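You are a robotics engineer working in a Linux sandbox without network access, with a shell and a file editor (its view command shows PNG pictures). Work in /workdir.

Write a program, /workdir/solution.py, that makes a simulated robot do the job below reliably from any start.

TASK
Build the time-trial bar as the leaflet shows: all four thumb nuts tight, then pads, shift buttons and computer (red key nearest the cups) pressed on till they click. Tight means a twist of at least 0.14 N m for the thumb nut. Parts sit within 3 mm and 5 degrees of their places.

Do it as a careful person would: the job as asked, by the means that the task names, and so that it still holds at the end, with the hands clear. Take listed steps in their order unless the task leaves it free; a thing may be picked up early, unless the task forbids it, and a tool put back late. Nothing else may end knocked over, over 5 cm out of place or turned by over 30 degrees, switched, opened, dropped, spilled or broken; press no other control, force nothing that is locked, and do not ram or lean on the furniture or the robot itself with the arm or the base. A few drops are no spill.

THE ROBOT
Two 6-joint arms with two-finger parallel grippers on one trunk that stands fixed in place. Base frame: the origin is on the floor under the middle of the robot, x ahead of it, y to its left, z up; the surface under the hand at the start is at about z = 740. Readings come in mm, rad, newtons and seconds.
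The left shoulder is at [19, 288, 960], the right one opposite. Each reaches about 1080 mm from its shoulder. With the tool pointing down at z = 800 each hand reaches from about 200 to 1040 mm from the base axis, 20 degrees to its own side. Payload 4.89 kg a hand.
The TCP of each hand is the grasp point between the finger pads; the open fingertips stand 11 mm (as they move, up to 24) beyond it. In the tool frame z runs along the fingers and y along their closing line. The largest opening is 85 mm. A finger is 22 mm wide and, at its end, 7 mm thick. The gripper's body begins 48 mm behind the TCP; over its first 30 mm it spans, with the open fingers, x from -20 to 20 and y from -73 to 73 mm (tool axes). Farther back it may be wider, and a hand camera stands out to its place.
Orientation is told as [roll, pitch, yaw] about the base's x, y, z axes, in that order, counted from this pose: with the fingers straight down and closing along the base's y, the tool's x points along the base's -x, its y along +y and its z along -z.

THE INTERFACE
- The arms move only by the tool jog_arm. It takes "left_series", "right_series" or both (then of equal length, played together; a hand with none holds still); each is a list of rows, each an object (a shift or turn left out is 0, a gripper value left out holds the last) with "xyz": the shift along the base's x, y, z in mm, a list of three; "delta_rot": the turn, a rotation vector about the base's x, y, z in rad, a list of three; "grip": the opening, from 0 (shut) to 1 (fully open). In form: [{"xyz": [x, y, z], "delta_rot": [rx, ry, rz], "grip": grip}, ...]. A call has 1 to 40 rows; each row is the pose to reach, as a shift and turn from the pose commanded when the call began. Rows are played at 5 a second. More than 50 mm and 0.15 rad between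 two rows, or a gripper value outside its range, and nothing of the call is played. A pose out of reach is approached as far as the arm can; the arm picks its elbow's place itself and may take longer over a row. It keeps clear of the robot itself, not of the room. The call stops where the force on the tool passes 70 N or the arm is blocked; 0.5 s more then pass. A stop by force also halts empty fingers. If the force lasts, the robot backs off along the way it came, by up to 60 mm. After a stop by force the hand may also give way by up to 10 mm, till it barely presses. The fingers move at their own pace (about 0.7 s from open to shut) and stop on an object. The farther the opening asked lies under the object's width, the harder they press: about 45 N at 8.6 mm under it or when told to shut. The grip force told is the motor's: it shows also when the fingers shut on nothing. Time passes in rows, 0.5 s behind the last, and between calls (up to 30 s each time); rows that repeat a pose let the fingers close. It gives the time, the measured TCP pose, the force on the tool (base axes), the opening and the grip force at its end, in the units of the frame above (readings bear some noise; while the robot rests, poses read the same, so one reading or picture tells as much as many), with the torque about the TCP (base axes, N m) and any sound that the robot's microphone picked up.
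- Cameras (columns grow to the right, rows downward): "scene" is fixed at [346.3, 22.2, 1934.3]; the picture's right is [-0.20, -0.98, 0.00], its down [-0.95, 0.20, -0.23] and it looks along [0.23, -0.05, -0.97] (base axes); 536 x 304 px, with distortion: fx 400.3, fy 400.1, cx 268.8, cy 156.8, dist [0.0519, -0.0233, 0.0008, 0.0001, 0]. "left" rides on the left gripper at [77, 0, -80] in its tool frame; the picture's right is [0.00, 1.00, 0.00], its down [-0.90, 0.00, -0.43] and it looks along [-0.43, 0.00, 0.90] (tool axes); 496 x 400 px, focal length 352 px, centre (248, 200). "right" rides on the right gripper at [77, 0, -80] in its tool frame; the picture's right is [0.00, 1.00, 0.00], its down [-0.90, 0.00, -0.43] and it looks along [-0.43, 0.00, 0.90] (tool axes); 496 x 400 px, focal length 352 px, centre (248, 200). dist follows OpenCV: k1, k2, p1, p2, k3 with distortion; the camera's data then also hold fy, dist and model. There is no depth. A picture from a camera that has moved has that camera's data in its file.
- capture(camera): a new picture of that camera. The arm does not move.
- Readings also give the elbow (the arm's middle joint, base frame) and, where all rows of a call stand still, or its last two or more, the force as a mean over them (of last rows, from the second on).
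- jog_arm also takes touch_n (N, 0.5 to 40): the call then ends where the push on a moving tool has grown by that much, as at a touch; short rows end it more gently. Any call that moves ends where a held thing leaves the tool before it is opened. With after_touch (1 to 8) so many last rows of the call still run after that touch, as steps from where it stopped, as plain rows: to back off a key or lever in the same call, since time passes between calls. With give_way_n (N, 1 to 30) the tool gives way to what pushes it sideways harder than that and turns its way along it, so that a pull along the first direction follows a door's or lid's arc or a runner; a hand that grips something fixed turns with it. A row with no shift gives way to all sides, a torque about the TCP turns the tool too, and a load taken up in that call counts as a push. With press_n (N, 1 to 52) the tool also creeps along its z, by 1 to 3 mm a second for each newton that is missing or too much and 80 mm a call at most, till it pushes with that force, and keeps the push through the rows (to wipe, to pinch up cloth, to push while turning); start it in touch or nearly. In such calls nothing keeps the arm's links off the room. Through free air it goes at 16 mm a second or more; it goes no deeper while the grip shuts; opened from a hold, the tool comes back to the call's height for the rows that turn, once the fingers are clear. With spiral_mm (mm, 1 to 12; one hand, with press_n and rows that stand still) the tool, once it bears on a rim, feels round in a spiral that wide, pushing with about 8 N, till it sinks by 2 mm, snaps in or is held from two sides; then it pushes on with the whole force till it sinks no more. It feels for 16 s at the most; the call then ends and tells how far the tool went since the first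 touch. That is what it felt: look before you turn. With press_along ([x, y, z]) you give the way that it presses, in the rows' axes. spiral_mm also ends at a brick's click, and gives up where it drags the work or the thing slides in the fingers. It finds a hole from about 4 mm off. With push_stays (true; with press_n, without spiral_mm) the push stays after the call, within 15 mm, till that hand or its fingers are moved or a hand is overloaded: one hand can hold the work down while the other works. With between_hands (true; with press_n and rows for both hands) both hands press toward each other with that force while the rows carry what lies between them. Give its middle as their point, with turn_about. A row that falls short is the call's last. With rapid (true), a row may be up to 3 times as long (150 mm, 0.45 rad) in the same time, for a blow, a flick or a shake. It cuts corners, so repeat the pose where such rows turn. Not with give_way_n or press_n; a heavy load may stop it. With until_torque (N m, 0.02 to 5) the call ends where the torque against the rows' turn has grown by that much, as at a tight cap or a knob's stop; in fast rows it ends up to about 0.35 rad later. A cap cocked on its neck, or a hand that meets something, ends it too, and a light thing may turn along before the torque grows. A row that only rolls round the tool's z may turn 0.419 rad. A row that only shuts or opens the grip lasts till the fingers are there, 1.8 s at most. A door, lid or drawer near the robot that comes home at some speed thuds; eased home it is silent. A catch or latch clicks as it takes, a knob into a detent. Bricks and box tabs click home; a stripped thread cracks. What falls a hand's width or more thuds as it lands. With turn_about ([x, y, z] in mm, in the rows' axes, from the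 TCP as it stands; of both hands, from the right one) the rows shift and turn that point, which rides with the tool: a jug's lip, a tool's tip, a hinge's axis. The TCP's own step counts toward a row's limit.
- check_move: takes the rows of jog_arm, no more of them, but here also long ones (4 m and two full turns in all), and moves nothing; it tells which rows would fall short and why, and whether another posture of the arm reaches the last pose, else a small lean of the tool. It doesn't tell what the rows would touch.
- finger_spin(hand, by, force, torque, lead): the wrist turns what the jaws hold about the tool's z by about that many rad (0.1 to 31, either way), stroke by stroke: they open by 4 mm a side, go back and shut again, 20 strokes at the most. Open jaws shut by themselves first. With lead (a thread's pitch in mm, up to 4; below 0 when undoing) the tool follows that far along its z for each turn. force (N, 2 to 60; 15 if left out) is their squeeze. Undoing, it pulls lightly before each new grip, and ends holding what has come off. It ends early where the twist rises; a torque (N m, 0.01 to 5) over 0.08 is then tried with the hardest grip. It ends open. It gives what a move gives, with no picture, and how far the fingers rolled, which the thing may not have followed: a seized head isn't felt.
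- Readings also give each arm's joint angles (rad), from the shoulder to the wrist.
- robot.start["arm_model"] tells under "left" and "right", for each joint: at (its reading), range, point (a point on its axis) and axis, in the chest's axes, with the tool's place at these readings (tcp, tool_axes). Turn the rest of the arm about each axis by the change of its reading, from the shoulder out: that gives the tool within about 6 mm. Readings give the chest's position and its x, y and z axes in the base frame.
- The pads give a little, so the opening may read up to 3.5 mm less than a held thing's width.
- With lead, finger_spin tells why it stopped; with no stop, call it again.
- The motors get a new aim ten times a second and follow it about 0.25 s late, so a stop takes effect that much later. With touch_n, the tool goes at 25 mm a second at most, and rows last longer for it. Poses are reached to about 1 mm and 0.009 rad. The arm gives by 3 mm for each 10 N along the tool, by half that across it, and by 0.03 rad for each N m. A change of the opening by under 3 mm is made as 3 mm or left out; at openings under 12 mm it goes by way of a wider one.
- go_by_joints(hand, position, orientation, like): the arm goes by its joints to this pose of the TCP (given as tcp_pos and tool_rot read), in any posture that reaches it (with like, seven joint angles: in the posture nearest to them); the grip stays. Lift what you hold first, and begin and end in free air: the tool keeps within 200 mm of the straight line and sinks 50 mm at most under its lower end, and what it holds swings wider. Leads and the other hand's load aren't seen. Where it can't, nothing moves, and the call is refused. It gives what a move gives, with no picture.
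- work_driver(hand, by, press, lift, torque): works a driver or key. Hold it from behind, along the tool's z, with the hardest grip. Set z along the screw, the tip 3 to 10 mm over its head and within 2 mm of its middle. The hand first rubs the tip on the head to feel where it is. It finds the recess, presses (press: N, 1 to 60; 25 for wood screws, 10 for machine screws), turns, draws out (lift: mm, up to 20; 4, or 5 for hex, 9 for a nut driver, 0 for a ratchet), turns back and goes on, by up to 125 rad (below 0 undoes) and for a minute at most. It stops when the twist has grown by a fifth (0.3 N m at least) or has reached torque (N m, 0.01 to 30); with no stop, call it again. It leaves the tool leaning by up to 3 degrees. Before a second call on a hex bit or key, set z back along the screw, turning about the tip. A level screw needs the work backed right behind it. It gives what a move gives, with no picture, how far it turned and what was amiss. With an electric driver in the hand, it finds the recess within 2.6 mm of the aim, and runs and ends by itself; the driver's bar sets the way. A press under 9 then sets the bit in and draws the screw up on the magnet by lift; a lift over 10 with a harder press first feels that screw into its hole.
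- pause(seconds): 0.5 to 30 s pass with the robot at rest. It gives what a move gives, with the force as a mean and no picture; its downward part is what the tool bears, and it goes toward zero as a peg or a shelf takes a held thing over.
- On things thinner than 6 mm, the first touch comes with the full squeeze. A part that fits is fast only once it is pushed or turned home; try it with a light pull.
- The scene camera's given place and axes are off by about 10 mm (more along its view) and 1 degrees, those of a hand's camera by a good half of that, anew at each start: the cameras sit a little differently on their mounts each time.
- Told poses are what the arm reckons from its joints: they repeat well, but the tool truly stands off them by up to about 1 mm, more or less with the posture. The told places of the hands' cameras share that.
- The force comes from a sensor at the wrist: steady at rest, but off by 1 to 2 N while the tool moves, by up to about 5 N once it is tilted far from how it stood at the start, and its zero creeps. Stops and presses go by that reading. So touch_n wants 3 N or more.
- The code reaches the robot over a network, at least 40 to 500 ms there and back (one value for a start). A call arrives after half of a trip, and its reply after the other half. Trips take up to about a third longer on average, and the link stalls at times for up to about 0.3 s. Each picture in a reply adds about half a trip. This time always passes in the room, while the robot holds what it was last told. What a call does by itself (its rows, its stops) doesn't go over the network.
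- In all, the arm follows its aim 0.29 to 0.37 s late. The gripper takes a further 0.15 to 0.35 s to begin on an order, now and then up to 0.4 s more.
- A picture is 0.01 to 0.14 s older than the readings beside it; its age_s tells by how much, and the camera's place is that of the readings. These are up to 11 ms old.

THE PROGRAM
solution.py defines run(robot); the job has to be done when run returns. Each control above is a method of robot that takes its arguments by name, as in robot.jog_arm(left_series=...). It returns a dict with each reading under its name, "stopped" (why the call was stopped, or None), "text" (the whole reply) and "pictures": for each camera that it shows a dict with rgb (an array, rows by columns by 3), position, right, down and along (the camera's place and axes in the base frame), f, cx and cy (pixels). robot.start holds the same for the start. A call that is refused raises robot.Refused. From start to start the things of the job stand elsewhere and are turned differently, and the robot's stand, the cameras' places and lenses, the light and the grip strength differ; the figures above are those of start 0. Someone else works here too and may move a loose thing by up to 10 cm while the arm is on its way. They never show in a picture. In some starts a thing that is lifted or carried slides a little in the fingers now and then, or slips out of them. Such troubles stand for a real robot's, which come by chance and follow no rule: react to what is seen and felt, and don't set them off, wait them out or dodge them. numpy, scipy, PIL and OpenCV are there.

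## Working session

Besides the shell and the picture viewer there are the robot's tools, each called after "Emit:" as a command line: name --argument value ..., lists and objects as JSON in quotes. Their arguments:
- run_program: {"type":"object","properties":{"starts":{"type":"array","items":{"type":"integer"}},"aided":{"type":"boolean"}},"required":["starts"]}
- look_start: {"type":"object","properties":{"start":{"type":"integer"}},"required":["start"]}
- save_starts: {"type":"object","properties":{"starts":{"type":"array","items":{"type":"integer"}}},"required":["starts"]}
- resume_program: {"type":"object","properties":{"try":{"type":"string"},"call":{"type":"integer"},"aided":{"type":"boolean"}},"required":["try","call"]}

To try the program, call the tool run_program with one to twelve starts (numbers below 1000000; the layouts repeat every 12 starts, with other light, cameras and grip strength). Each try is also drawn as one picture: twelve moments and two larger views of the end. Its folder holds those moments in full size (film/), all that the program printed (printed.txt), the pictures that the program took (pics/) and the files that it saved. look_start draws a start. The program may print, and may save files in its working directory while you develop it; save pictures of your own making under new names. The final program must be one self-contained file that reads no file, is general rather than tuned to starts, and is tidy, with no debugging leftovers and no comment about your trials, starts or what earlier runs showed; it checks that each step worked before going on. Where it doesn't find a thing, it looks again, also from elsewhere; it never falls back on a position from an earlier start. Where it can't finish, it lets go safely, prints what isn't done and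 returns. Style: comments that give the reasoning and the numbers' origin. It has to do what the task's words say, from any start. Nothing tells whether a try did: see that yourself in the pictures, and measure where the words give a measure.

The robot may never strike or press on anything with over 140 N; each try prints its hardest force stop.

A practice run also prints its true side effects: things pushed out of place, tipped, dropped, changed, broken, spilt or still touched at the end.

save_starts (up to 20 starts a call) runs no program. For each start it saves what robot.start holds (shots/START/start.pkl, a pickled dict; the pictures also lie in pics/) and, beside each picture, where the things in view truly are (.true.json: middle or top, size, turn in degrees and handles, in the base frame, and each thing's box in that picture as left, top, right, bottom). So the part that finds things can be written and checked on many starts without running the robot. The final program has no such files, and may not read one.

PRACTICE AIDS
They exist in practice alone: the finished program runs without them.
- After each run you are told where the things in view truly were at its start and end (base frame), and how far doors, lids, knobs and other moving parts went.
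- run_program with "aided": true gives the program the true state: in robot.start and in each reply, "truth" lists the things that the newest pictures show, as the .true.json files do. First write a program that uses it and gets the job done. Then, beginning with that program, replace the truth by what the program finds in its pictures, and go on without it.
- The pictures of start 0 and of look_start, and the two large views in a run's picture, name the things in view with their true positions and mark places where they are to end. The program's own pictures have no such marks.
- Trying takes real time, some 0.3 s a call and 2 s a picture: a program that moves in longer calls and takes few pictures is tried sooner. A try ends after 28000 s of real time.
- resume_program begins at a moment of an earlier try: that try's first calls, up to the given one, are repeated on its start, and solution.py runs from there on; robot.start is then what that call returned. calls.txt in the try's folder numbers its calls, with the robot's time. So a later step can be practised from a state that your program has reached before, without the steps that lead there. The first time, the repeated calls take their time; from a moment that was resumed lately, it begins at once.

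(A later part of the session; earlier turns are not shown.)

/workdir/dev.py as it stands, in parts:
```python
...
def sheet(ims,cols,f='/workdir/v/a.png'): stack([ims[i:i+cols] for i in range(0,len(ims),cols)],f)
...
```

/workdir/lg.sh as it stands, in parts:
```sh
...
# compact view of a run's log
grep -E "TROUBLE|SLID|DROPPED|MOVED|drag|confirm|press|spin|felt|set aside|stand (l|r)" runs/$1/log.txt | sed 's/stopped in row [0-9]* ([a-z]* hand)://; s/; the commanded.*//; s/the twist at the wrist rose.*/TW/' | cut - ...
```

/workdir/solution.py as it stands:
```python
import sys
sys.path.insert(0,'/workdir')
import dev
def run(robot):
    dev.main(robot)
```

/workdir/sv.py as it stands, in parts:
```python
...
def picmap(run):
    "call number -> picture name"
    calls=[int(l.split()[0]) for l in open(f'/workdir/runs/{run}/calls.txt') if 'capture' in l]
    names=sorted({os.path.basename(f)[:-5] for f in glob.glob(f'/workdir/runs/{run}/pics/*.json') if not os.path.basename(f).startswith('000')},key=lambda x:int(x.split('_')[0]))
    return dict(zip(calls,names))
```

```bash
cd /workdir && for s in 30 31 32; do echo == $s; grep -E -B3 -A3 "TROUBLE|DROPPED" runs/020_start$s/log.txt | cut -c1-200 | grep -v -E "^--" | head -60; done
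```

```text
== 30
[93 247s]   inspect red riser 0.97 [-0.11 -0.36 -0.29] [0.   0.02 0.04]
[93 247s]   take red riser left hold[0.0, 0.0, 10.0] tilt 11.98 room 7.62 1
[97 260s]   gripped 28.10 46.4 [-0.1  0.2  0.8] [ 0.47 -0.25 -0.56] [0.02 0.01 0.08]
[98 262s]   TROUBLE the left arm was stopped: stopped in row 5 (left hand): the held thing left the tool; the commanded pose is no [669.57 338.35 802.04] [-180.     12.09 -135.08] 0.00 [0.3 0.3 0.3]
[99 264s]   DROPPED red riser [-32.01 423.31  62.76] [ 179.96   12.12 -135.01]
[103 271s]   found red riser 0.73 [669.61 337.51 739.9 ] [ 0.01  0.01 43.55]
[105 277s]   inspect red riser 0.97 [ 0.5  -0.01 -0.14] [ 0.02  0.04 -0.06]
[105 277s]   take red riser left hold[0.0, 0.0, 10.0] tilt 11.96 room 7.62 1
[191 509s]   inspect extension 0.87 [-0.24 -0.32  0.44] [-0.01  0.09 -0.1 ]
[191 509s]   take extension left hold[38.0, 0.0, 6.0] tilt 0.10 room 7.62 1
[194 518s]   gripped 28.10 47.0 [0.2 0.3 0.5] [-0.32  0.38 -0.3 ] [-0.01  0.08 -0.07]
[195 520s]   TROUBLE the left arm was stopped: stopped in row 5 (left hand): the held thing left the tool; the commanded pose is no [705.84 190.39 802.14] [180.    -0.17 179.89] 0.00 [0.4 0.1 0.1]
[196 522s]   DROPPED extension [  4.58 275.2   62.34] [179.95  -0.18 179.97]
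[196 522s] set aside extension [ 653.93 -258.62  740.39] [ -0.03   0.06 -11.78] 15 True
[199 542s]   inspect extension 0.90 [ 0.23 -0.29 -0.29] [-0.03  0.14  0.03]
[199 542s]   take extension right hold[-30.0, 0.0, 6.0] tilt 0.15 room 7.62 3
[239 651s]   line up [ 0.09 -0.2  19.32] [0.03 0.17 0.21] stand [ 0.21 -0.05 -0.21] [-0.    0.06  0.07]
[244 659s]   held 0.82 [ 0.16  0.   -0.01] [-0.08 -0.2  -0.02]
[244 659s]   line up [-0.09 -0.12 -0.19] [ 0.01 -0.02  0.03] stand [ 0.38  0.08 -0.08] [-0.02  0.16  0.08]
[244 659s]   TROUBLE the extension has slid too far in the fingers [ 739.3  -139.83  913.43] [179.85  -0.43 179.9 ] 28.10 [ 0.2  0.2 -0.5]
[249 680s]   set down [ 580.36 -262.04  739.83] [ 0.03 -0.12 90.26]
[253 693s]   inspect extension 0.95 [-0.66  2.05  0.65] [ 0.01  0.1  -0.16]
[253 693s]   take extension right hold[38.0, 0.0, 6.0] tilt 0.10 room 7.62 1
[268 729s]   inspect cup 0.97 [-0.02 -0.83  0.67] [ 0.12 -0.04  0.01]
[268 729s]   take cup right hold[0.0, -39.0, 15.0] tilt 14.52 room 6.23 1
[271 739s]   gripped 2.90 41.8 [ 0.1 -0.2  0.3] [ 0.25 -0.2   0.03] [-0.1   0.14  0.1 ]
[272 741s]   TROUBLE the right arm was stopped: stopped in row 5 (right hand): the held thing left the tool; the commanded pose is  [ 730.17 -395.04  810.39] [165.5   -0.11 -98.18] 0.00 [-0.5 -1.1 -1.
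[273 742s]   DROPPED cup [  31.91 -310.53   70.81] [165.54  -0.17 -98.12]
[273 742s] set aside cup [776.52 436.59 739.97] [ -0.13   0.01 131.03] 8 True
[274 748s]   TROUBLE there is no way to look at the cup None
[274 748s] set aside cup [776.52 436.59 739.97] [ -0.13   0.01 131.03] 8 True
[274 748s]   TROUBLE there is no way to look at the cup None
[274 748s] set aside cup [776.52 436.59 739.97] [ -0.13   0.01 131.03] 8 True
[274 748s]   TROUBLE there is no way to look at the cup None
[274 748s] set aside cup [776.52 436.59 739.97] [ -0.13   0.01 131.03] 8 True
[274 748s]   TROUBLE there is no way to look at the cup None
[274 748s] set aside cup [776.52 436.59 739.97] [ -0.13   0.01 131.03] 8 True
[274 748s]   TROUBLE there is no way to look at the cup None
[274 748s] set aside cup [776.52 436.59 739.97] [ -0.13   0.01 131.03] 8 True
[274 748s]   TROUBLE there is no way to look at the cup None
[274 748s] set aside cup [776.52 436.59 739.97] [ -0.13   0.01 131.03] 8 True
[274 748s]   TROUBLE there is no way to look at the cup None
[274 748s] set aside cup [776.52 436.59 739.97] [ -0.13   0.01 131.03] 8 True
[274 748s]   TROUBLE there is no way to look at the cup None
[274 748s] set aside cup [776.52 436.59 739.97] [ -0.13   0.01 131.03] 8 True
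[274 748s]   TROUBLE there is no way to look at the cup None
== 31
[96 241s]   inspect red riser 0.96 [-0.63 -0.06  0.07] [0.02 0.03 0.08]
[96 241s]   take red riser right hold[0.0, 0.0, 10.0] tilt 0.03 room 7.62 1
[99 252s]   gripped 27.90 48.0 [0.3 0.5 0. ] [-0.35  0.29 -0.1 ] [0.1  0.15 0.14]
[100 254s]   TROUBLE the right arm was stopped: stopped in row 5 (right hand): the held thing left the tool; the commanded pose is  [ 499.74 -195.61  803.49] [-179.89   -0.17 -141.38] 0.00 [-0.2  0.1 
[101 255s]   DROPPED red riser [-150.45 -260.52   63.5 ] [-179.93   -0.19 -141.3 ]
[105 262s]   found red riser 0.78 [ 500.64 -209.87  740.18] [ 0.    0.01 17.07]
[107 268s]   inspect red riser 0.93 [-0.38 -0.16  0.7 ] [0.01 0.02 0.11]
[107 268s]   take red riser right hold[0.0, 0.0, 10.0] tilt 0.03 room 7.62 1
[110 278s]   gripped 27.90 47.3 [0.7 0.2 0.3] [ 0.02 -0.06 -0.48] [ 0.01 -0.02  0.17]
[111 280s]   TROUBLE the right arm was stopped: stopped in row 5 (right hand): the held thing left the tool; the commanded pose is  [ 500.34 -210.3   803.73] [-180.      0.   -162.98] 0.00 [-0.5 -0.9 
[112 282s]   DROPPED red riser [-149.63 -275.2    63.74] [ 179.96   -0.15 -162.9 ]
[116 289s]   found red riser 0.80 [ 497.78 -206.48  740.31] [ 0.01 -0.01 26.39]
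[118 296s]   inspect red riser 0.96 [0.24 0.18 0.51] [0.01 0.02 0.02]
[118 296s]   take red riser right hold[0.0, 0.0, 10.0] tilt 0.03 room 7.62 1
[218 564s]   found extension 0.57 [710.83 341.13 740.23] [-0.13 -0.08 -0.47]
[218 564s]   take extension left hold[38.0, 0.0, 6.0] tilt 0.16 room 7.62 1
[222 578s]   gripped 27.90 48.4 [-0.4  0.1  0.8] [ 0.02  0.03 -0.44] [ 0.27 -0.03 -0.13]
[223 580s]   TROUBLE the left arm was stopped: stopped in row 5 (left hand): the held thing left the tool; the commanded pose is no [748.88 340.71 794.9 ] [-179.6     0.11  179.66] 0.00 [-0.1  0.4 -0.
[224 582s]   DROPPED extension [ 97.22 276.83  54.72] [-179.6     0.08  179.66]
[224 582s] set aside extension [ 661.36 -151.09  740.  ] [ -0.01  -0.   -17.  ] 15 True
[227 598s]   inspect extension 0.79 [-0.25  0.07  0.31] [-0.   -0.05 -0.09]
[227 598s]   take extension right hold[172.0, 0.0, 70.0] tilt 0.06 room 7.60 3
[483 1806s]   found pad 0.30 [859.75 463.16 739.84] [-0.02  0.   20.62]
[485 1809s]   confirm pad 0.41 [859.29 463.31 739.76] [-0.03  0.   20.52]
[487 1814s]   confirm pad 0.40 [859.35 463.3  739.61] [-0.04 -0.07 20.57]
[540 1941s]   TROUBLE the right arm fell short [750.6  -50.86 856.04] [-177.42   24.12    1.18] 84.00 [ -5.  -18.   27.2]
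[541 1944s]   TROUBLE the right arm fell short [772.5  -48.96 902.04] [180.    24.69  -0.38] 84.90 [ 0.4 -0.7 -0.2]
[542 1945s]   TROUBLE the right arm fell short [772.3  -48.96 902.04] [180.    24.69  -0.38] 84.90 [ 0.7 -0.5  0. ]
[543 1947s]   TROUBLE the right arm fell short [772.5  -50.16 905.44] [180.    24.69  -0.38] 84.90 [ 0.6 -1.3 -0.4]
[544 1948s]   TROUBLE the right arm fell short [773.3  -49.96 908.44] [180.    24.18  -0.38] 84.90 [ 0.7 -1.  -0.4]
[545 1952s]   TROUBLE the right arm fell short [773.3  -51.06 911.04] [-179.89   24.06   -0.38] 84.90 [ 1.4 -1.1 -0.4]
[546 1954s]   TROUBLE the right arm fell short [774.1  -50.66 914.04] [-179.31   24.12   -0.21] 84.90 [ 0.6 -1.4 -0.6]
[547 1955s]   TROUBLE the right arm fell short [773.9  -52.06 916.54] [-179.31   24.01   -0.21] 84.90 [ 1.1 -1.  -0.4]
[548 1957s]   TROUBLE the right arm fell short [774.9  -51.96 920.14] [-179.31   23.61   -0.21] 84.90 [ 0.7 -1.  -0.3]
[549 1958s]   TROUBLE the right arm fell short [774.9  -53.06 922.84] [-179.31   23.49   -0.21] 84.90 [ 0.6 -0.8 -0.3]
== 32
[146 325s]   inspect bridge 0.96 [-0.57 -0.48  0.18] [-0.06  0.27 -0.  ]
[146 325s]   take bridge left hold[45.0, 0.0, 4.0] tilt 0.28 room 7.59 1
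[149 334s]   gripped 24.10 50.1 [0.  0.1 0.6] [ 0.25 -0.08  0.35] [ 0.04 -0.27  0.35]
[150 336s]   TROUBLE the left arm was stopped: stopped in row 5 (left hand): the held thing left the tool; the commanded pose is no [743.27 -23.09 800.  ] [ 180.      0.   -176.91] 0.00 [-0.1  0.  -0.
[151 337s]   DROPPED bridge [143.94  63.52  60.19] [ 179.92    0.04 -176.92]
[155 343s]   found bridge 0.63 [698.02 -25.91 739.89] [-0.05  0.17  3.27]
[157 348s]   inspect bridge 0.94 [0.47 0.01 0.06] [-0.01  0.26 -0.01]
[157 348s]   take bridge left hold[45.0, 0.0, 4.0] tilt 0.27 room 7.38 1
[196 431s]   found extension 0.38 [520.46 461.24 740.56] [ -0.02   0.03 -14.55]
[196 431s]   take extension left hold[172.0, 0.0, 70.0] tilt 36.01 room 7.60 1
[199 440s]   gripped 23.10 49.5 [-0.2 -0.6  0.3] [-0.6  -0.23  0.16] [ 0.02 -0.2  -0.06]
[200 442s]   TROUBLE there is no way to carry the extension [689.28 415.81 860.67] [-179.77  -35.92  135.42] 23.10 [-1.2  0.1 -1.8]
[201 444s]   TROUBLE there is no way to carry the extension [689.28 415.91 860.47] [-179.77  -35.92  135.42] 23.10 [-1.   0.1 -1.9]
[202 446s]   TROUBLE there is no way to carry the extension [689.28 415.81 860.47] [-179.77  -35.92  135.42] 23.10 [-1.   0.1 -1.8]
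[203 448s]   TROUBLE there is no way to carry the extension [689.28 415.81 860.47] [-179.77  -35.92  135.42] 23.10 [-0.9  0.3 -1.9]
[204 452s]   TROUBLE there is no way to carry the extension [689.28 415.81 860.47] [-179.77  -35.92  135.42] 23.10 [-1.   0.1 -1.6]
[205 454s]   TROUBLE there is no way to carry the extension [689.28 415.91 860.47] [-179.77  -35.92  135.42] 23.10 [-0.9  0.1 -1.8]
[206 456s]   TROUBLE there is no way to carry the extension [689.28 415.81 860.47] [-179.77  -35.92  135.42] 23.10 [-1.1  0.1 -1.7]
[207 459s]   TROUBLE there is no way to carry the extension [689.28 415.91 860.47] [-179.77  -35.92  135.42] 23.10 [-1.1  0.  -1.7]
[208 461s]   TROUBLE there is no way to carry the extension [689.28 415.81 860.47] [-179.77  -35.92  135.42] 23.10 [-1.1  0.2 -1.8]
[209 463s]   TROUBLE there is no way to carry the extension [689.28 415.81 860.47] [-179.77  -35.92  135.42] 23.10 [-1.   0.3 -1.7]
```

```bash
cd /workdir && echo == 25; tail -22 runs/020_start25/log.txt | cut -c1-150; for s in 26 28 33 34; do echo == $s; grep -E -B2 -A3 "TROUBLE" runs/020_start$s/log.txt | cut -c1-190 | grep -v -E "^--" | head -40; done; echo == 31;  grep -E "pad" runs/020_start31/log.txt | cut -c1-150
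```

```text
== 25
[39 68s] stand right [650.8  -35.72 739.92] [-0.07 -0.07 -0.05] [-2.83  2.87 -1.43] [ 0.28 -0.14 -0.06] 0.84
[48 87s] stand left [650.23 -36.19 740.05] [-0.   -0.06  0.  ] [3.31 1.37 1.93] [ 0.2  -0.56  0.01] 0.91
[58 112s] room [-357.5 -915. ] [435.  597.5] 2
[58 112s]   found computer 0.77 [ 862.22 -371.66  740.02] [  -0.02    0.01 -109.99]
[58 112s]   found red riser 0.75 [ 512.71 -399.61  740.21] [-0.01 -0.03 90.41]
[58 112s]   found red riser 0.70 [868.19 202.7  740.17] [ -0.04  -0.02 113.13]
[58 112s]   found shift button 0.69 [788.95  79.63 739.79] [-0.   -0.01 -2.25]
[58 112s]   found bridge 0.65 [765.21 -36.04 739.81] [-0.07  0.3  -0.05]
[58 112s]   found cup 0.63 [527.81 374.25 740.3 ] [ -0.1    0.02 122.97]
[58 112s]   found silver riser 0.59 [ 846.86 -598.83  739.52] [-0.03 -0.02 91.52]
[58 112s]   found pad 0.57 [388.23 -80.09 739.96] [ -0.06   0.09 147.34]
[58 112s]   found shift button 0.57 [ 455.07 -206.66  740.13] [-0.    0.01 -8.  ]
[58 112s]   found extension 0.56 [ 482.7  -270.4   739.94] [-0.03 -0.13 -2.77]
[58 112s]   found thumb nut 0.51 [501.41 105.29 739.49] [-0.01 -0.   -0.24]
[58 112s]   found thumb nut 0.51 [567.07 -95.65 739.93] [ -0.01   0.01 -29.88]
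[58 112s]   found extension 0.51 [586.48 232.34 740.03] [ 0.01 -0.1  10.81]
[58 112s]   found cup 0.51 [ 669.15 -387.44  740.24] [-0.05 -0.04 30.41]
[58 112s]   found thumb nut 0.50 [567.61 177.04 740.3 ] [ 0.   -0.01 -0.27]
[58 112s]   found pad 0.41 [809.96 371.06 740.18] [-0.07  0.02  1.4 ]
[58 112s]   found silver riser 0.40 [639.53 408.83 740.25] [ -0.01   0.02 107.1 ]
[58 112s]   found thumb nut 0.39 [ 687.72 -125.71  739.88] [-0.01  0.02 -3.19]
== 26
[74 167s]   take red riser left hold[0.0, 0.0, 10.0] tilt 0.07 room 7.62 1
[77 177s]   gripped 0.00 36.2 [-0.8  0.3  1. ] [ 0.66  0.37 -0.27] [-0.05  0.22  0.15]
[78 179s]   TROUBLE the red riser is not in the fingers as it should be [446.51 157.7  769.  ] [179.89  -0.23 102.19] 42.20 [ 0.3  0.2 -0.1]
[81 184s]   inspect red riser 0.00 [0.52 1.41 0.01] [-0.    0.   -1.94]
[81 184s]   found red riser 0.31 [490.32 237.87 741.03] [ -0.01  -0.01 102.67]
[81 184s]   MOVED red riser 0.99 [ 69.72 -60.1    0.53] [ 0.03 -0.01  0.31]
== 28
[149 367s]   inspect silver riser 0.91 [0.07 0.03 0.04] [-0.01  0.04  0.11]
[149 367s]   take silver riser right hold[0.0, 0.0, 5.0] tilt 0.07 room 7.62 1
[151 375s]   TROUBLE the right hand met something on its way in [ 739.99 -338.91  771.27] [-179.89    0.   -110.5 ] 42.50 [0.  1.5 1.5]
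[154 381s]   inspect silver riser 0.02 [-1.83 -2.5   0.01] [-0.   -0.    8.08]
[154 381s]   found silver riser 0.46 [ 768.06 -386.68  740.31] [-0.03  0.02 73.48]
[154 381s]   MOVED silver riser 0.87 [-35.19 -42.97   0.08] [0.01 0.02 3.95]
[175 447s]   inspect shift button 0.97 [0.02 0.07 0.03] [-0.01  0.   -2.29]
[175 447s]   take shift button right hold[0, 0, 15] tilt 12.00 room 2.12 1
[177 455s]   TROUBLE the right hand met something on its way in [763.32 -18.87 780.78] [-179.89  -11.97 -162.7 ] 37.10 [0.3 0.5 2.3]
[178 458s] set aside shift button [760.76 -19.7  740.88] [ 0.04  0.08 17.21] 3 True
[180 467s]   inspect shift button 0.96 [0.25 0.2  0.03] [-0.01  0.    0.99]
[180 467s]   take shift button right hold[0, 0, 15] tilt 12.00 room 2.40 1
[182 474s]   TROUBLE the right hand met something on its way in [764.07 -18.83 781.44] [ 179.71  -11.97 -161.89] 37.40 [0.1 0.5 1.7]
[183 477s] set aside shift button [760.94 -19.43 740.91] [ 0.03  0.08 18.2 ] 3 True
[185 486s]   inspect shift button 0.94 [-0.22 -0.28  0.  ] [-0.01  0.   -7.67]
[185 486s] set aside shift button [760.82 -19.77 740.91] [ 0.01  0.09 10.53] 3 True
[458 1770s]   SLID 0.77 [ 7.1   0.79 -4.12] [-0.11 -2.    0.83]
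[458 1770s]   line up [-6.79  0.9   4.32] [ 0.29 -1.96 -0.83] stand [-0.07 -0.14 -0.05] [-0.03  0.13  0.13]
[458 1770s]   TROUBLE the pad has slid too far in the fingers [700.9  -39.85 924.83] [179.68  -1.41 179.31] 54.00 [0.1 1.4 0. ]
[463 1784s]   set down [ 553.13 -109.87  747.03] [ 0.12  0.07 -0.15]
[466 1789s]   inspect pad 0.44 [ 2.81 -0.83  0.25] [ 0.01 -0.04 -0.02]
[466 1789s]   found pad 0.44 [ 560.22 -110.65  740.16] [-0.   -0.   -0.36]
== 33
[429 1585s]   inspect shift button 0.98 [0.28 0.36 0.49] [  0.01  -0.04 -16.43]
[429 1585s]   take shift button right hold[0, 0, 15] tilt 12.04 room 7.43 1
[432 1593s]   TROUBLE the right hand met something on its way in [510.42 -37.14 778.83] [179.77  11.92 156.8 ] 37.70 [-0.5  0.   0.1]
[435 1599s]   inspect shift button 0.96 [-0.11 -0.39  0.09] [ 0.01 -0.03 -4.77]
[435 1599s]   take shift button right hold[0, 0, 15] tilt 12.03 room 7.50 1
[438 1607s]   gripped 23.10 47.6 [-1.8 -1.6  4.2] [-0.96 -0.52 -1.33] [ 0.31 -0.57  0.18]
== 34
[117 301s]   inspect silver riser 0.91 [-0.3   0.22 -0.15] [ 0.01 -0.04 -0.05]
[117 301s]   take silver riser left hold[0.0, 0.0, 5.0] tilt 0.07 room 7.62 1
[119 309s]   TROUBLE the left hand met something on its way in [719.36  41.99 772.59] [179.6   0.  141.5] 42.20 [-0.7 -0.2  0.5]
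[122 315s]   inspect silver riser 0.03 [ 1.54 -0.97 -0.05] [-0.   -0.   -3.39]
[124 320s]   inspect silver riser 0.06 [ 3.54 -0.03 -0.13] [0.  0.  0.7]
[124 320s]   found silver riser 0.38 [706.1   97.73 740.05] [ -0.07   0.01 138.46]
== 31
[62 121s]   found pad 0.41 [859.98 462.75 739.73] [-0.07  0.03 20.52]
[62 121s]   found pad 0.40 [ 764.42 -283.73  739.41] [  0.01  -0.05 172.87]
[65 145s]   confirm pad 0.55 [ 764.14 -283.7   739.58] [ -0.02  -0.06 172.8 ]
[431 1691s] STEP pad [  0.  55. 134.]
[433 1697s]   inspect pad 0.48 [-0.39  0.77  0.4 ] [-0.01  0.    0.24]
[435 1701s]   inspect pad 0.44 [-0.36  0.61  0.39] [-0.05  0.    0.15]
[438 1713s]   inspect pad 0.58 [ 0.38 -0.23  0.66] [-0.01 -0.01 -0.  ]
[438 1713s]   found pad 0.31 [ 763.77 -283.45  740.33] [ -0.01  -0.03 172.79]
[440 1718s]   inspect pad 0.66 [ 0.18 -0.4   0.25] [-0.09  0.04 -0.01]
[440 1718s]   found pad 0.36 [ 764.01 -283.29  739.86] [ -0.1    0.03 172.82]
[440 1718s]   take pad right hold[0.0, 0.0, 15.0] tilt 0.11 room 7.53 1
[478 1791s] STEP pad [  0. -55. 134.]
[483 1806s]   found pad 0.30 [859.75 463.16 739.84] [-0.02  0.   20.62]
[485 1809s]   confirm pad 0.41 [859.29 463.31 739.76] [-0.03  0.   20.52]
[487 1814s]   confirm pad 0.40 [859.35 463.3  739.61] [-0.04 -0.07 20.57]
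```

View /workdir/runs/020_start31/film.png

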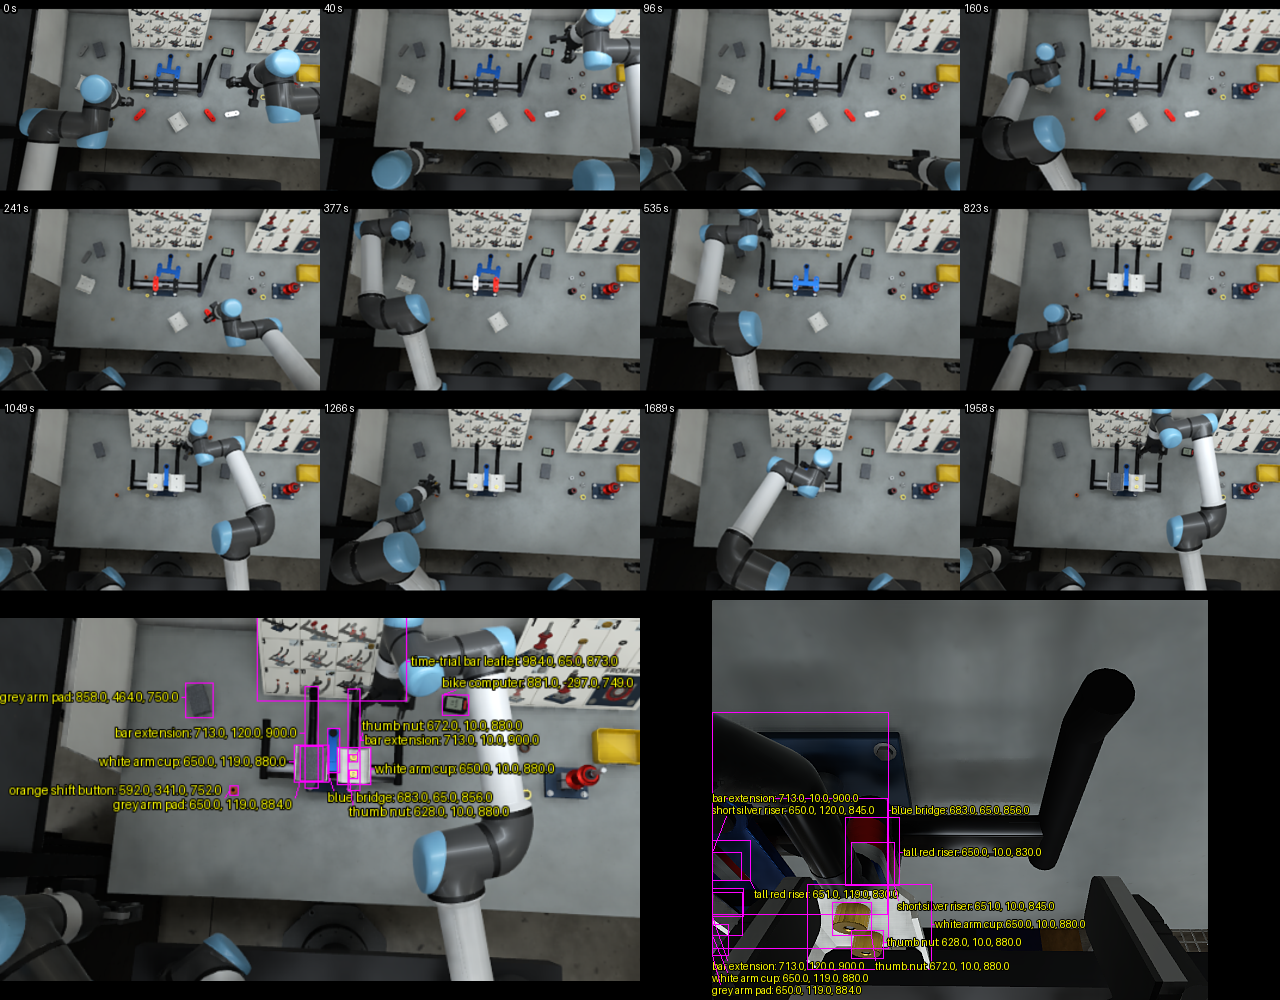

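```bash
cd /workdir && grep -B3 -A1 SLID runs/020_*/log.txt | cut -c6-150; echo; grep -h "held" runs/020_*/log.txt | grep -v TROUBLE | awk '{print $4}' | sort | uniq -c | head -30 | paste -s; cat > t38.py <<'E'
from sv import *
ims=[]
for run,calls in (('020_start31',(433,435,438,440,485,487)),('020_start28',(458,466))):
    pm=picmap(run)
    for c in calls:
        f=glob.glob(f'runs/{run}/k{c:04d}_*.jpg')
        ims.append(cv2.resize(cv2.imread(f[-1]),(496,400)) if f else (255*(cv2.imread(f'runs/{run}/pics/{pm[c]}.png')[::-1,::-1]/255.)**.7).astype(np.uint8))
sheet(ims,4)
E
python t38.py
```

```text
020_start28/log.txt-[453 1762s]   held 0.73 [0.92 0.2  0.24] [-0.08 -1.31  0.81]
020_start28/log.txt-[453 1762s]   line up [ 0.4   0.14 -0.18] [-0.07 -0.62  0.6 ] stand [ 0.07 -0.17 -0.12] [-0.04  0.14  0.14]
020_start28/log.txt-[458 1770s]   held 0.56 [ 0.51 -0.11  0.29] [-0.28 -2.12  0.38]
020_start28/log.txt:[458 1770s]   SLID 0.77 [ 7.1   0.79 -4.12] [-0.11 -2.    0.83]
020_start28/log.txt-[458 1770s]   line up [-6.79  0.9   4.32] [ 0.29 -1.96 -0.83] stand [-0.07 -0.14 -0.05] [-0.03  0.13  0.13]

020_start31/log.txt-[158 406s]   take silver riser left hold[0.0, 0.0, 5.0] tilt 0.02 room 7.62 1
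020_start31/log.txt-[161 415s]   gripped 27.90 47.5 [ 0.3 -0.6  1. ] [ 0.04 -0.31 -0.53] [0.17 0.16 0.24]
020_start31/log.txt-[164 422s]   held 0.65 [-0.65 -0.26 -0.07] [ 0.06 -1.04 -0.42]
020_start31/log.txt:[164 422s]   SLID 0.81 [ 0.16 -0.1   2.79] [-0.    0.01  0.07]
020_start31/log.txt-[164 422s]   line up [-0.63 -0.69 15.29] [-0.26 -0.31  0.07] stand [0.11 0.26 0.34] [-0.07  0.09  0.1 ]

      1 -1.52	      1 0.06	      1 0.45	      1 0.56	      1 0.65	      1 0.66	      3 0.68	      1 0.69	      2 0.70	      5 0.71	      4 0.72	      4 0.73	      3 0.74	      6 0.75	      2 0.76	      2 0.77	      5 0.78	      6 0.79	      5 0.80	      8 0.81	      5 0.82	      8 0.83	      9 0.84	      8 0.85	      6 0.86	      5 0.87	     11 0.88	     13 0.89	     16 0.90	     18 0.91
```

View /workdir/v/a.png

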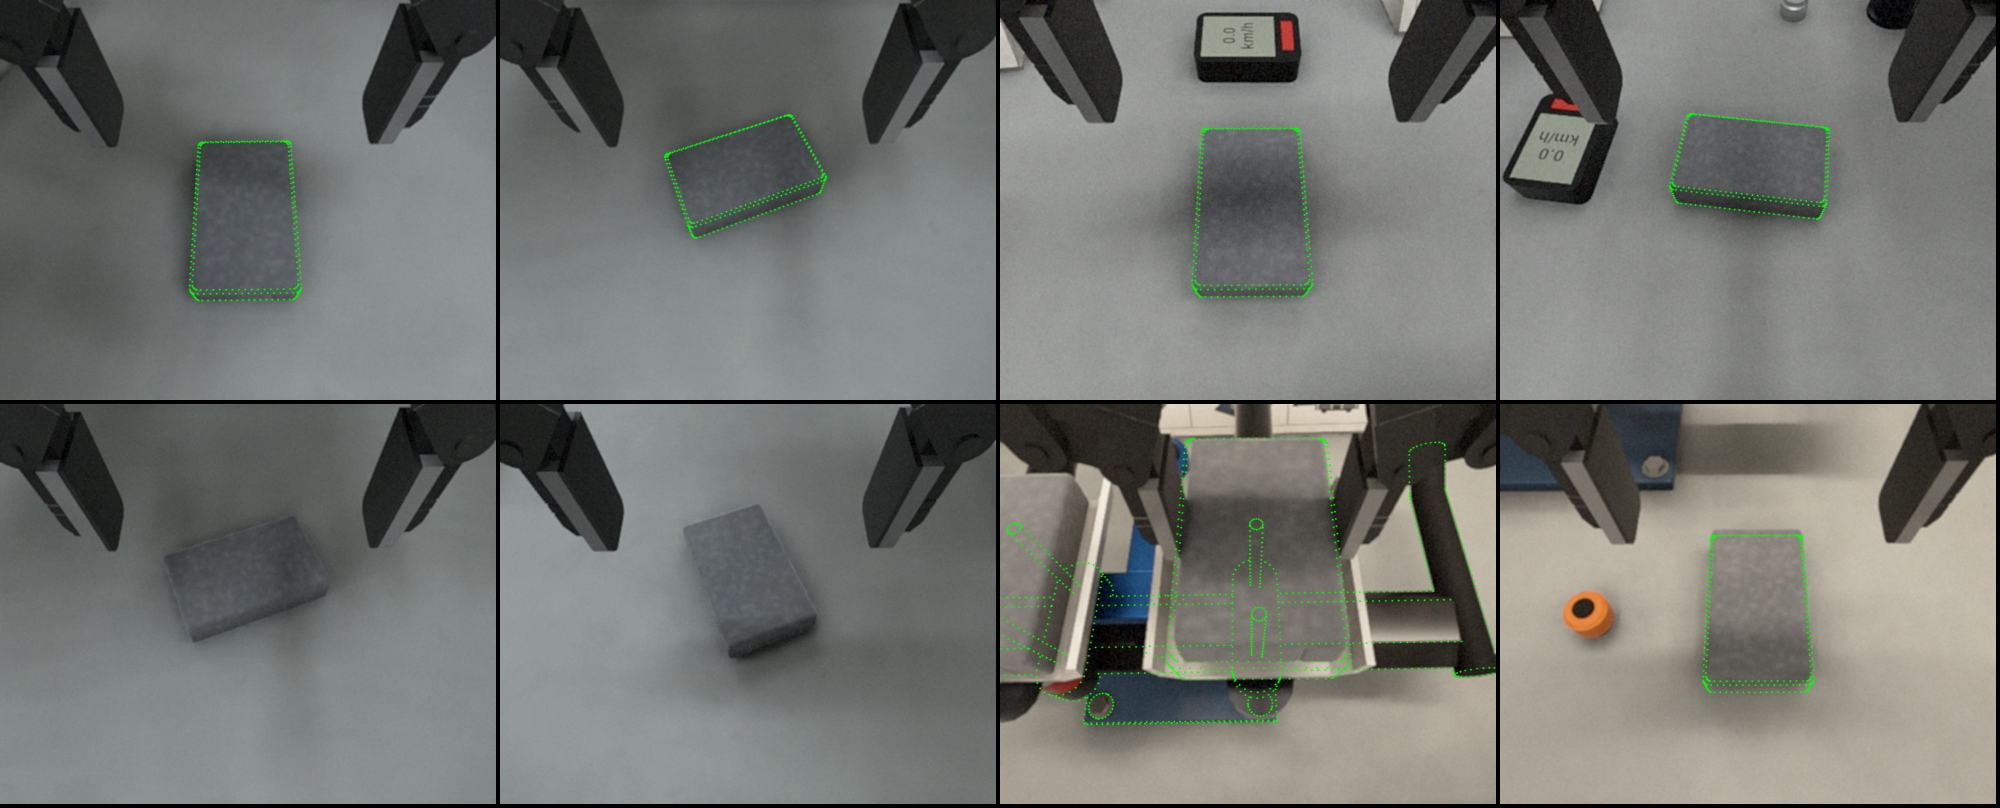

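```bash
cd /workdir && sed -n '/^\[158 406s\]/,/STEP/p' runs/020_start31/log.txt | cut -c1-150; grep -E "held" runs/020_*/log.txt | grep -v TROUBLE | awk '$4<0.69' | cut -c6-120; echo; for s in 26 28 29 30 31 32 33 34; do echo -n "$s: "; grep "let go" runs/020_start$s/log.txt | sed 's/.*let go \[//; s/\].*//' | awk '{printf "%.1f ",$3}'; echo; done
```

```text
[158 406s]   inspect silver riser 0.87 [0.06 0.38 0.16] [0.   0.02 0.47]
[158 406s]   take silver riser left hold[0.0, 0.0, 5.0] tilt 0.02 room 7.62 1
[161 415s]   gripped 27.90 47.5 [ 0.3 -0.6  1. ] [ 0.04 -0.31 -0.53] [0.17 0.16 0.24]
[164 422s]   held 0.65 [-0.65 -0.26 -0.07] [ 0.06 -1.04 -0.42]
[164 422s]   SLID 0.81 [ 0.16 -0.1   2.79] [-0.    0.01  0.07]
[164 422s]   line up [-0.63 -0.69 15.29] [-0.26 -0.31  0.07] stand [0.11 0.26 0.34] [-0.07  0.09  0.1 ]
[167 427s]   held 0.83 [-0.04  0.02  0.01] [0.05 0.09 0.05]
[167 427s]   line up [-0.38 -0.39 -0.47] [ 0.15  0.04 -0.03] stand [0.33 0.19 0.57] [-0.08  0.14  0.06]
[170 430s]   held 0.83 [-0.02  0.01  0.  ] [0.02 0.04 0.04]
[170 430s]   line up [0.15 0.07 0.36] [ 0.11 -0.14  0.05] stand [0.28 0.15 0.62] [-0.09  0.14  0.09]
[171 437s]   lowered -0.14 [-0.2  0.   1.3] 
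[172 439s]   let go [ 0.13 -0.14 -0.14] [ 0.12  0.06 -0.  ]
[174 441s]   seated 0.97 [ 0.4  -0.03 -0.08] [0.05 0.44 0.  ]
[174 441s] STEP bridge [  0.   0. 110.]
020_start28/log.txt:[458 1770s]   held 0.56 [ 0.51 -0.11  0.29] [-0.28 -2.12  0.38]
020_start29/log.txt:[89 233s]   felt 0.45 [-0.5  0.2  1.7] stopped in row 3 (right hand): it sank and bears again, 
020_start31/log.txt:[164 422s]   held 0.65 [-0.65 -0.26 -0.07] [ 0.06 -1.04 -0.42]
020_start31/log.txt:[297 764s]   felt -1.52 [-0.7 -0.3  4.4] stopped in row 3 (left hand): it sank and bears again,
020_start31/log.txt:[450 1744s]   held 0.68 [-0.33  0.38 -0.29] [-0.26 -0.    0.75]
020_start31/log.txt:[456 1753s]   held 0.66 [-0.02  0.02 -0.05] [-0.14 -0.03 -0.06]
020_start31/log.txt:[462 1762s]   held 0.68 [ 0.07 -0.06 -0.  ] [ 0.08  0.03 -0.01]
020_start32/log.txt:[139 305s]   held 0.68 [0.08 0.02 0.13] [-0.02 -0.08 -0.05]
020_start34/log.txt:[502 1891s]   felt 0.06 [1.1 0.2 0.5] stopped in row 3 (right hand): it sank and bears again, o

26: -0.0 -0.0 -0.3 0.2 -0.0 0.6 0.3 -1.0 -0.8 -0.3 0.0 1.0 1.0 0.2 
28: -0.1 0.2 -0.3 0.1 0.6 0.1 0.0 -1.4 -0.8 0.2 0.5 0.4 0.5 0.2 
29: 0.5 
30: 0.1 0.8 -0.6 0.0 0.2 3.2 0.9 
31: -0.3 -0.2 1.0 -0.1 -0.5 0.5 0.6 -1.0 -0.8 2.0 
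32: -0.1 0.7 -0.1 -0.9 -0.4 -0.1 
33: 0.1 -0.2 -0.0 0.2 0.2 1.9 0.8 -0.3 -1.0 -0.0 -0.0 0.3 0.7 0.3 
34: 0.1 0.3 -0.1 -0.2 -0.4 1.1 0.7 -0.4 -1.1 -0.1 0.2 0.3 0.1 0.5 
```

```bash
cd /workdir && ls runs/020_start25 runs/020_start24; cat runs/020_start24/printed.txt; tail -3 runs/020_start24/log.txt runs/020_start27/log.txt runs/020_start35/log.txt; tail -n 3 runs/020_start2[47]/calls.txt; grep -l check_move runs/*/calls.txt | head; grep -n -A12 -i "check" runs/00[5-7]_start1/printed.txt | cut -c1-400 | head -40
```

```text
runs/020_start24:
log.txt
pics
printed.txt
solution.py

runs/020_start25:
calls.txt
film
film.png
log.txt
pics
printed.txt
solution.py
runs/006_start1/calls.txttail: option used in invalid context -- 3
tail: cannot open 'runs/020_start2[47]/calls.txt' for reading: No such file or directory
```

```bash
cd /workdir && for s in 24 27 35; do echo == $s; ls runs/020_start$s | head -5 | paste -s; ls runs/020_start$s/pics | wc -l; tail -n 6 runs/020_start$s/log.txt | cut -c1-170; cat runs/020_start$s/printed.txt | tail -n 5; done; grep -n -B1 -A3 -i "check" runs/006_start1/solution.py | head -30; cut -c1-600 runs/006_start1/printed.txt | head -30; free -m
```

```text
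== 24
log.txt	pics	printed.txt	solution.py
58
[39 63s] stand right [650.58 -35.13 739.9 ] [-0.04 -0.03 -0.05] [ 1.23  1.5  -3.56] [-0.56 -0.47  0.15] 0.82
[48 80s] stand left [651.71 -36.92 739.69] [-0.05 -0.12 -0.06] [-0.78  3.36  2.58] [0.28 0.28 0.94] 0.78
[58 103s] room [-357.5 -915. ] [437.5 595. ] 2
== 27
cp67.pkl	log.txt	pics	printed.txt	solution.py
66
[62 112s]   found extension 0.45 [532.32  85.4  740.5 ] [ 0.08  0.01 -5.46]
[62 112s]   found silver riser 0.37 [593.87 432.24 739.87] [ -0.01   0.01 122.99]
[62 112s]   found thumb nut 0.24 [ 449.55 -377.68  740.06] [ 0.  -0.  -3.6]
[64 129s]   confirm silver riser 0.96 [594.54 432.46 739.92] [ -0.06   0.03 122.97]
[67 136s]   confirm thumb nut 1.00 [ 450.35 -377.8   739.42] [  0.    -0.01 -15.2 ]
[67 136s] STEP red riser [ 0. 55. 80.]
== 35
log.txt	pics	printed.txt	solution.py
58
[58 98s]   found cup 0.67 [606.7  304.63 739.92] [ -0.04  -0.01 176.12]
[58 98s]   found extension 0.56 [591.6  226.71 740.03] [-0.03  0.02 -3.01]
[58 98s]   found cup 0.56 [ 483.03 -384.86  739.13] [ -0.     0.03 114.69]
[58 98s]   found thumb nut 0.54 [ 581.16 -259.91  739.87] [-0.   -0.01  5.59]
[58 98s]   found extension 0.47 [ 506.41 -178.45  740.29] [ -0.03   0.14 162.46]
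[58 98s]   found pad 0.43 [ 928.65 -405.08  739.05] [  0.02  -0.   130.33]
24-    o=robot.pause(seconds=.5); print(o['left_tcp_pos'],robot.capture(camera='left')['pictures']['left']['position'])
25:    print(robot.check_move(left_series=[dict(xyz=[300,0,0]),dict(xyz=[500,0,0])]))
26-    print('real',time.time()-t)
27-    dump()
time: 8.2
left_tcp_pos: [519.7, 200.8, 999.9]
left_tool_rot: [-0.002, 0.0, -0.002]
left_force: [0.2, -0.3, 0.2]
left_mean force: [0.26, -0.16, 0.19]
left_ft_torque: [0.05, 0.01, 0.02]
left_finger_gap: 85.3
left_grip_force: 0.1
left_joint angles: [0.178, 0.061, 0.0, 1.881, 1.943, 1.569, 0.176]
left_elbow: [84.0, 409.0, 1384.0]
right_tcp_pos: [520.5, -83.7, 1146.4]
right_tool_rot: [-0.003, -0.949, 1.576]
right_force: [1.4, -0.6, 0.2]
right_mean force: [0.99, 0.12, 0.85]
right_ft_torque: [-0.01, 0.16, 0.11]
right_finger_gap: 85.3
right_grip_force: 0.0
right_joint angles: [0.012, -0.04, 0.0, 1.866, 1.838, 0.621, -1.557]
right_elbow: [43.1, -412.9, 1384.9]
right joints allow a turn about the tool's z of: [4.538, -1.396]
chest position: [0.1, 0.0, 959.9]
chest axes: [[1.0, 0.0, 0.0], [0.0, 1.0, 0.0], [0.0, 0.0, 1.0]]
real 19.712371587753296
0.1 29.2 [519.5, 200.1, 999.8] [-0.002, 0.0, 0.0] [ 442.9  198.7 1080.2] [-6.0e-04  1.0e+00 -1.4e-03]
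0.1 30.4 [519.5, 200.1, 999.8] [-0.002, 0.0, 0.0] [ 442.9  198.7 1080.2] [-6.0e-04  1.0e+00 -1.4e-03]
0.2 31.5 [519.5, 200.1, 999.8] [-0.002, 0.0, 0.0] [ 442.9  198.7 1080.2] [-6.0e-04  1.0e+00 -1.4e-03]
0.2 32.6 [520.6, 201.0, 1000.7] [-0.002, 0.0, 0.0] [ 443.8  199.5 1081. ] [-7.0e-04  1.0e+00 -1.4e-03]
0.5 33.7 [520.5, 201.0, 1000.6] [-0.002, 0.0, 0.0] [ 443.8  199.5 1081. ] [-7.0e-04  1.0e+00 -1.4e-03]
-0.1 34.8 [520.5, 201.0, 1000.7] [-0.002, 0.0, 0.0] [ 443.8  199.5 1081. ] [-7.0e-04  1.0e+00 -1.4e-03]
-0.1 36.0 [520.5, 201.0, 1000.7] [-0.002, 0.0, 0.0] [ 443.8  199.5 1081. ] [-7.0e-04  1.0e+00 -1.4e-03]
               total        used        free      shared  buff/cache   available
Mem:            3984         362        3527          13         319        3622
Swap:              0           0           0
```

```bash
cd /workdir && cp solution.py wrapper.py && cat > solution.py <<'E'
def run(robot):
    print(robot.start['text'])
    for r in ([0,0,60],[-60,0,60],[60,0,0],[0,-60,0],[0,60,0]):
        print(r,robot.check_move(right_series=[dict(xyz=r)])['text'])
    for r in ([0,.2,0],[0,-.2,0],[.2,0,0],[-.2,0,0],[0,0,.3],[0,0,-.3]):
        print(r,robot.check_move(right_series=[dict(delta_rot=r)])['text'])
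E
```

```text
(no output)
```

Emit:
resume_program --try "020_start25" --call 60

```text
start 25: the program ran to its end; ended at 135 s after 11 calls; force stops 0; side effects: none; picture: runs/021_start25/film.png
truly, at the start (base frame, mm): tall red riser middle [868.0, 203.0, 750.0], turned 23.0 degrees; tall red riser middle [512.0, -399.0, 750.0], turned 0.0 degrees; short silver riser middle [640.0, 410.0, 745.0], turned 17.0 degrees; short silver riser middle [846.0, -598.0, 745.0], turned 1.0 degrees; blue bridge middle [798.0, -35.0, 746.0], turned -90.0 degrees; bar extension middle [649.0, 245.0, 782.0], turned -79.0 degrees; bar extension middle [545.0, -273.0, 782.0], turned -93.0 degrees; white arm cup middle [528.0, 375.0, 750.0], turned 33.0 degrees; white arm cup middle [668.0, -387.0, 750.0], turned 120.0 degrees; thumb nut middle [501.0, 106.0, 746.0], turned 19.0 degrees; grey arm pad middle [810.0, 372.0, 750.0], turned -89.0 degrees; orange shift button middle [788.0, 80.0, 752.0], turned 34.0 degrees; thumb nut middle [568.0, 178.0, 746.0], turned -154.0 degrees; thumb nut middle [567.0, -95.0, 746.0], turned 108.0 degrees; grey arm pad middle [388.0, -80.0, 750.0], turned -123.0 degrees; orange shift button middle [454.0, -206.0, 752.0], turned -155.0 degrees
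truly, at the end (base frame, mm): tall red riser middle [868.0, 203.0, 750.0], turned 23.0 degrees; tall red riser middle [512.0, -399.0, 750.0], turned 0.0 degrees; short silver riser middle [640.0, 410.0, 745.0], turned 17.0 degrees; short silver riser middle [846.0, -598.0, 745.0], turned 1.0 degrees; blue bridge middle [798.0, -35.0, 746.0], turned -90.0 degrees; bar extension middle [649.0, 245.0, 782.0], turned -79.0 degrees; bar extension middle [545.0, -273.0, 782.0], turned -93.0 degrees; white arm cup middle [528.0, 375.0, 750.0], turned 33.0 degrees; white arm cup middle [668.0, -387.0, 750.0], turned 120.0 degrees; thumb nut middle [501.0, 106.0, 746.0], turned 19.0 degrees; thumb nut middle [687.0, -125.0, 746.0], turned -64.0 degrees; grey arm pad middle [810.0, 372.0, 750.0], turned -89.0 degrees; orange shift button middle [788.0, 80.0, 752.0], turned 34.0 degrees; thumb nut middle [568.0, 178.0, 746.0], turned -154.0 degrees; thumb nut middle [567.0, -95.0, 746.0], turned 108.0 degrees; grey arm pad middle [388.0, -80.0, 750.0], turned -123.0 degrees
time: 132.3
left_tcp_pos: [301.0, 450.8, 1199.5]
left_tool_rot: [-0.005, 0.0, 0.0]
left_force: [1.0, -0.3, 0.0]
left_ft_torque: [0.04, 0.14, 0.01]
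left_finger_gap: 85.2
left_grip_force: 0.2
left_joint angles: [-0.716, -0.661, 0.0, 1.848, 1.185, 1.567, -0.716]
left_elbow: [-132.1, 243.8, 1296.0]
right_tcp_pos: [617.9, -122.2, 831.3]
right_tool_rot: [0.028, -0.445, -0.012]
right_force: [2.2, 6.1, 16.0]
right_ft_torque: [0.8, -0.09, -0.15]
right_finger_gap: 86.4
right_grip_force: 6.3
right_joint angles: [0.321, 0.515, 0.0, 2.021, 2.967, 1.686, 0.304]
right_elbow: [256.1, -347.0, 1330.0]
right joints allow a turn about the tool's z of: [2.618, -3.316]
chest position: [-0.1, 0.1, 960.1]
chest axes: [[1.0, 0.0, 0.0002], [0.0, 1.0, -0.0002], [-0.0002, 0.0002, 1.0]]
[0, 0, 60] every row is in reach
[-60, 0, 60] every row is in reach
[60, 0, 0] every row is in reach
[0, -60, 0] every row is in reach
[0, 60, 0] every row is in reach
[0, 0.2, 0] every row is in reach
[0, -0.2, 0] every row is in reach
[0.2, 0, 0] every row is in reach
[-0.2, 0, 0] every row is in reach
[0, 0, 0.3] every row is in reach
[0, 0, -0.3] every row is in reach
```

Emit:
resume_program --try "020_start31" --call 542

```text
start 31: the program ran to its end; ended at 1948 s after 11 calls; force stops 0; side effects: none; picture: runs/022_start31/film.png
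truly, at the start (base frame, mm): tall red riser middle [486.0, 203.0, 750.0], turned -131.0 degrees; tall red riser middle [500.0, -195.0, 750.0], turned -51.0 degrees; short silver riser middle [853.0, 558.0, 745.0], turned -119.0 degrees; short silver riser middle [515.0, -322.0, 745.0], turned 12.0 degrees; blue bridge middle [783.0, 47.0, 746.0], turned -96.0 degrees; bar extension middle [764.0, 322.0, 782.0], turned -91.0 degrees; bar extension middle [722.0, -170.0, 782.0], turned -107.0 degrees; white arm cup middle [646.0, 525.0, 750.0], turned -19.0 degrees; white arm cup middle [455.0, -15.0, 750.0], turned 124.0 degrees; thumb nut middle [453.0, 355.0, 746.0], turned -28.0 degrees; thumb nut middle [635.0, 273.0, 746.0], turned 38.0 degrees; grey arm pad middle [858.0, 464.0, 750.0], turned -69.0 degrees; orange shift button middle [705.0, 179.0, 752.0], turned 154.0 degrees; thumb nut middle [599.0, 166.0, 746.0], turned -57.0 degrees; thumb nut middle [853.0, -62.0, 746.0], turned -105.0 degrees; grey arm pad middle [764.0, -284.0, 750.0], turned -97.0 degrees
truly, at the end (base frame, mm): tall red riser middle [651.0, 119.0, 830.0], turned -90.0 degrees; tall red riser middle [650.0, 10.0, 830.0], turned -90.0 degrees; short silver riser middle [651.0, 10.0, 845.0], turned 90.0 degrees; short silver riser middle [650.0, 120.0, 845.0], turned 90.0 degrees; blue bridge middle [683.0, 65.0, 856.0], turned -90.0 degrees; bar extension middle [713.0, 10.0, 900.0], turned -90.0 degrees; bar extension middle [713.0, 120.0, 900.0], turned -90.0 degrees; white arm cup middle [650.0, 119.0, 880.0], turned -90.0 degrees; white arm cup middle [650.0, 10.0, 880.0], turned 90.0 degrees; thumb nut middle [628.0, 120.0, 880.0], turned -13.0 degrees; thumb nut middle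 [672.0, 120.0, 880.0], turned 117.0 degrees; grey arm pad middle [858.0, 464.0, 750.0], turned -69.0 degrees; orange shift button middle [592.0, 341.0, 752.0], turned 172.0 degrees; thumb nut middle [672.0, 10.0, 880.0], turned -19.0 degrees; thumb nut middle [628.0, 10.0, 880.0], turned -61.0 degrees; grey arm pad middle [650.0, 119.0, 884.0], turned -90.0 degrees
ft_tool_rot: [-0.002, -0.001, 0.002]
left_force: [-0.3, 0.8, -0.8]
left_ft_torque: [-0.11, -0.05, -0.03]
left_finger_gap: 85.2
left_grip_force: 0.1
left_joint angles: [-0.721, -0.668, 0.0, 1.852, 1.183, 1.567, -0.719]
left_elbow: [-133.1, 240.9, 1293.9]
right_tcp_pos: [771.5, -49.2, 902.1]
right_tool_rot: [0.0, -0.431, 3.134]
right_force: [0.7, -0.5, 0.0]
right_ft_torque: [0.1, 0.04, 0.04]
right_finger_gap: 84.9
right_grip_force: 0.0
right_joint angles: [0.278, 1.304, 0.0, 0.035, 0.923, 1.454, -2.883]
right_elbow: [452.1, -301.0, 1071.9]
right hand out of reach, approached as far as the arm can: row 1 (row 1: joint 3 at its end (1 is at the shoulder); short by 11.0 mm and 0.0 rad)
right joints allow a turn about the tool's z of: [5.934, -0.175]
chest position: [-0.1, 0.2, 959.9]
chest axes: [[1.0, 0.0, 0.0], [0.0, 1.0, 0.0], [0.0, 0.0, 1.0]]
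[0, 0, 60] right hand would fall short: row 1 (row 1: joint 3 at its end (1 is at the shoulder); short by 50.0 mm and 0.0 rad; no clear posture reaches the last pose from here; it does with the tool turned by [0.332, -0.367, -0.157] rad about the base axes)
[-60, 0, 60] every row is in reach
[60, 0, 0] right hand would fall short: row 1 (row 1: joint 3 at its end (1 is at the shoulder); short by 59.0 mm and 0.0 rad; no clear posture reaches the last pose from here; it does with the tool turned by [0.332, -0.367, -0.157] rad about the base axes)
[0, -60, 0] every row is in reach
[0, 60, 0] right hand would fall short: row 1 (row 1: joint 3 at its end (1 is at the shoulder); short by 51.0 mm and 0.0 rad; no clear posture reaches the last pose from here; it does with the tool turned by [0.332, -0.367, -0.157] rad about the base axes)
[0, 0.2, 0] right hand would fall short: row 1 (row 1: joint 3 at its end (1 is at the shoulder); short by 1.0 mm and 0.192 rad; no clear posture reaches the last pose from here; it does with the tool turned by [0.297, -0.367, -0.227] rad about the base axes)
[0, -0.2, 0] every row is in reach
[0.2, 0, 0] every row is in reach
[-0.2, 0, 0] right hand would fall short: row 1 (row 1: joint 3 at its end (1 is at the shoulder); short by 1.0 mm and 0.175 rad; no clear posture reaches the last pose from here; it does with the tool turned by [0.332, -0.401, -0.07] rad about the base axes)
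[0, 0, 0.3] right hand would fall short: row 1 (row 1: joint 3 at its end (1 is at the shoulder); short by 2.0 mm and 0.209 rad; no clear posture reaches the last pose from here)
[0, 0, -0.3] every row is in reach
```

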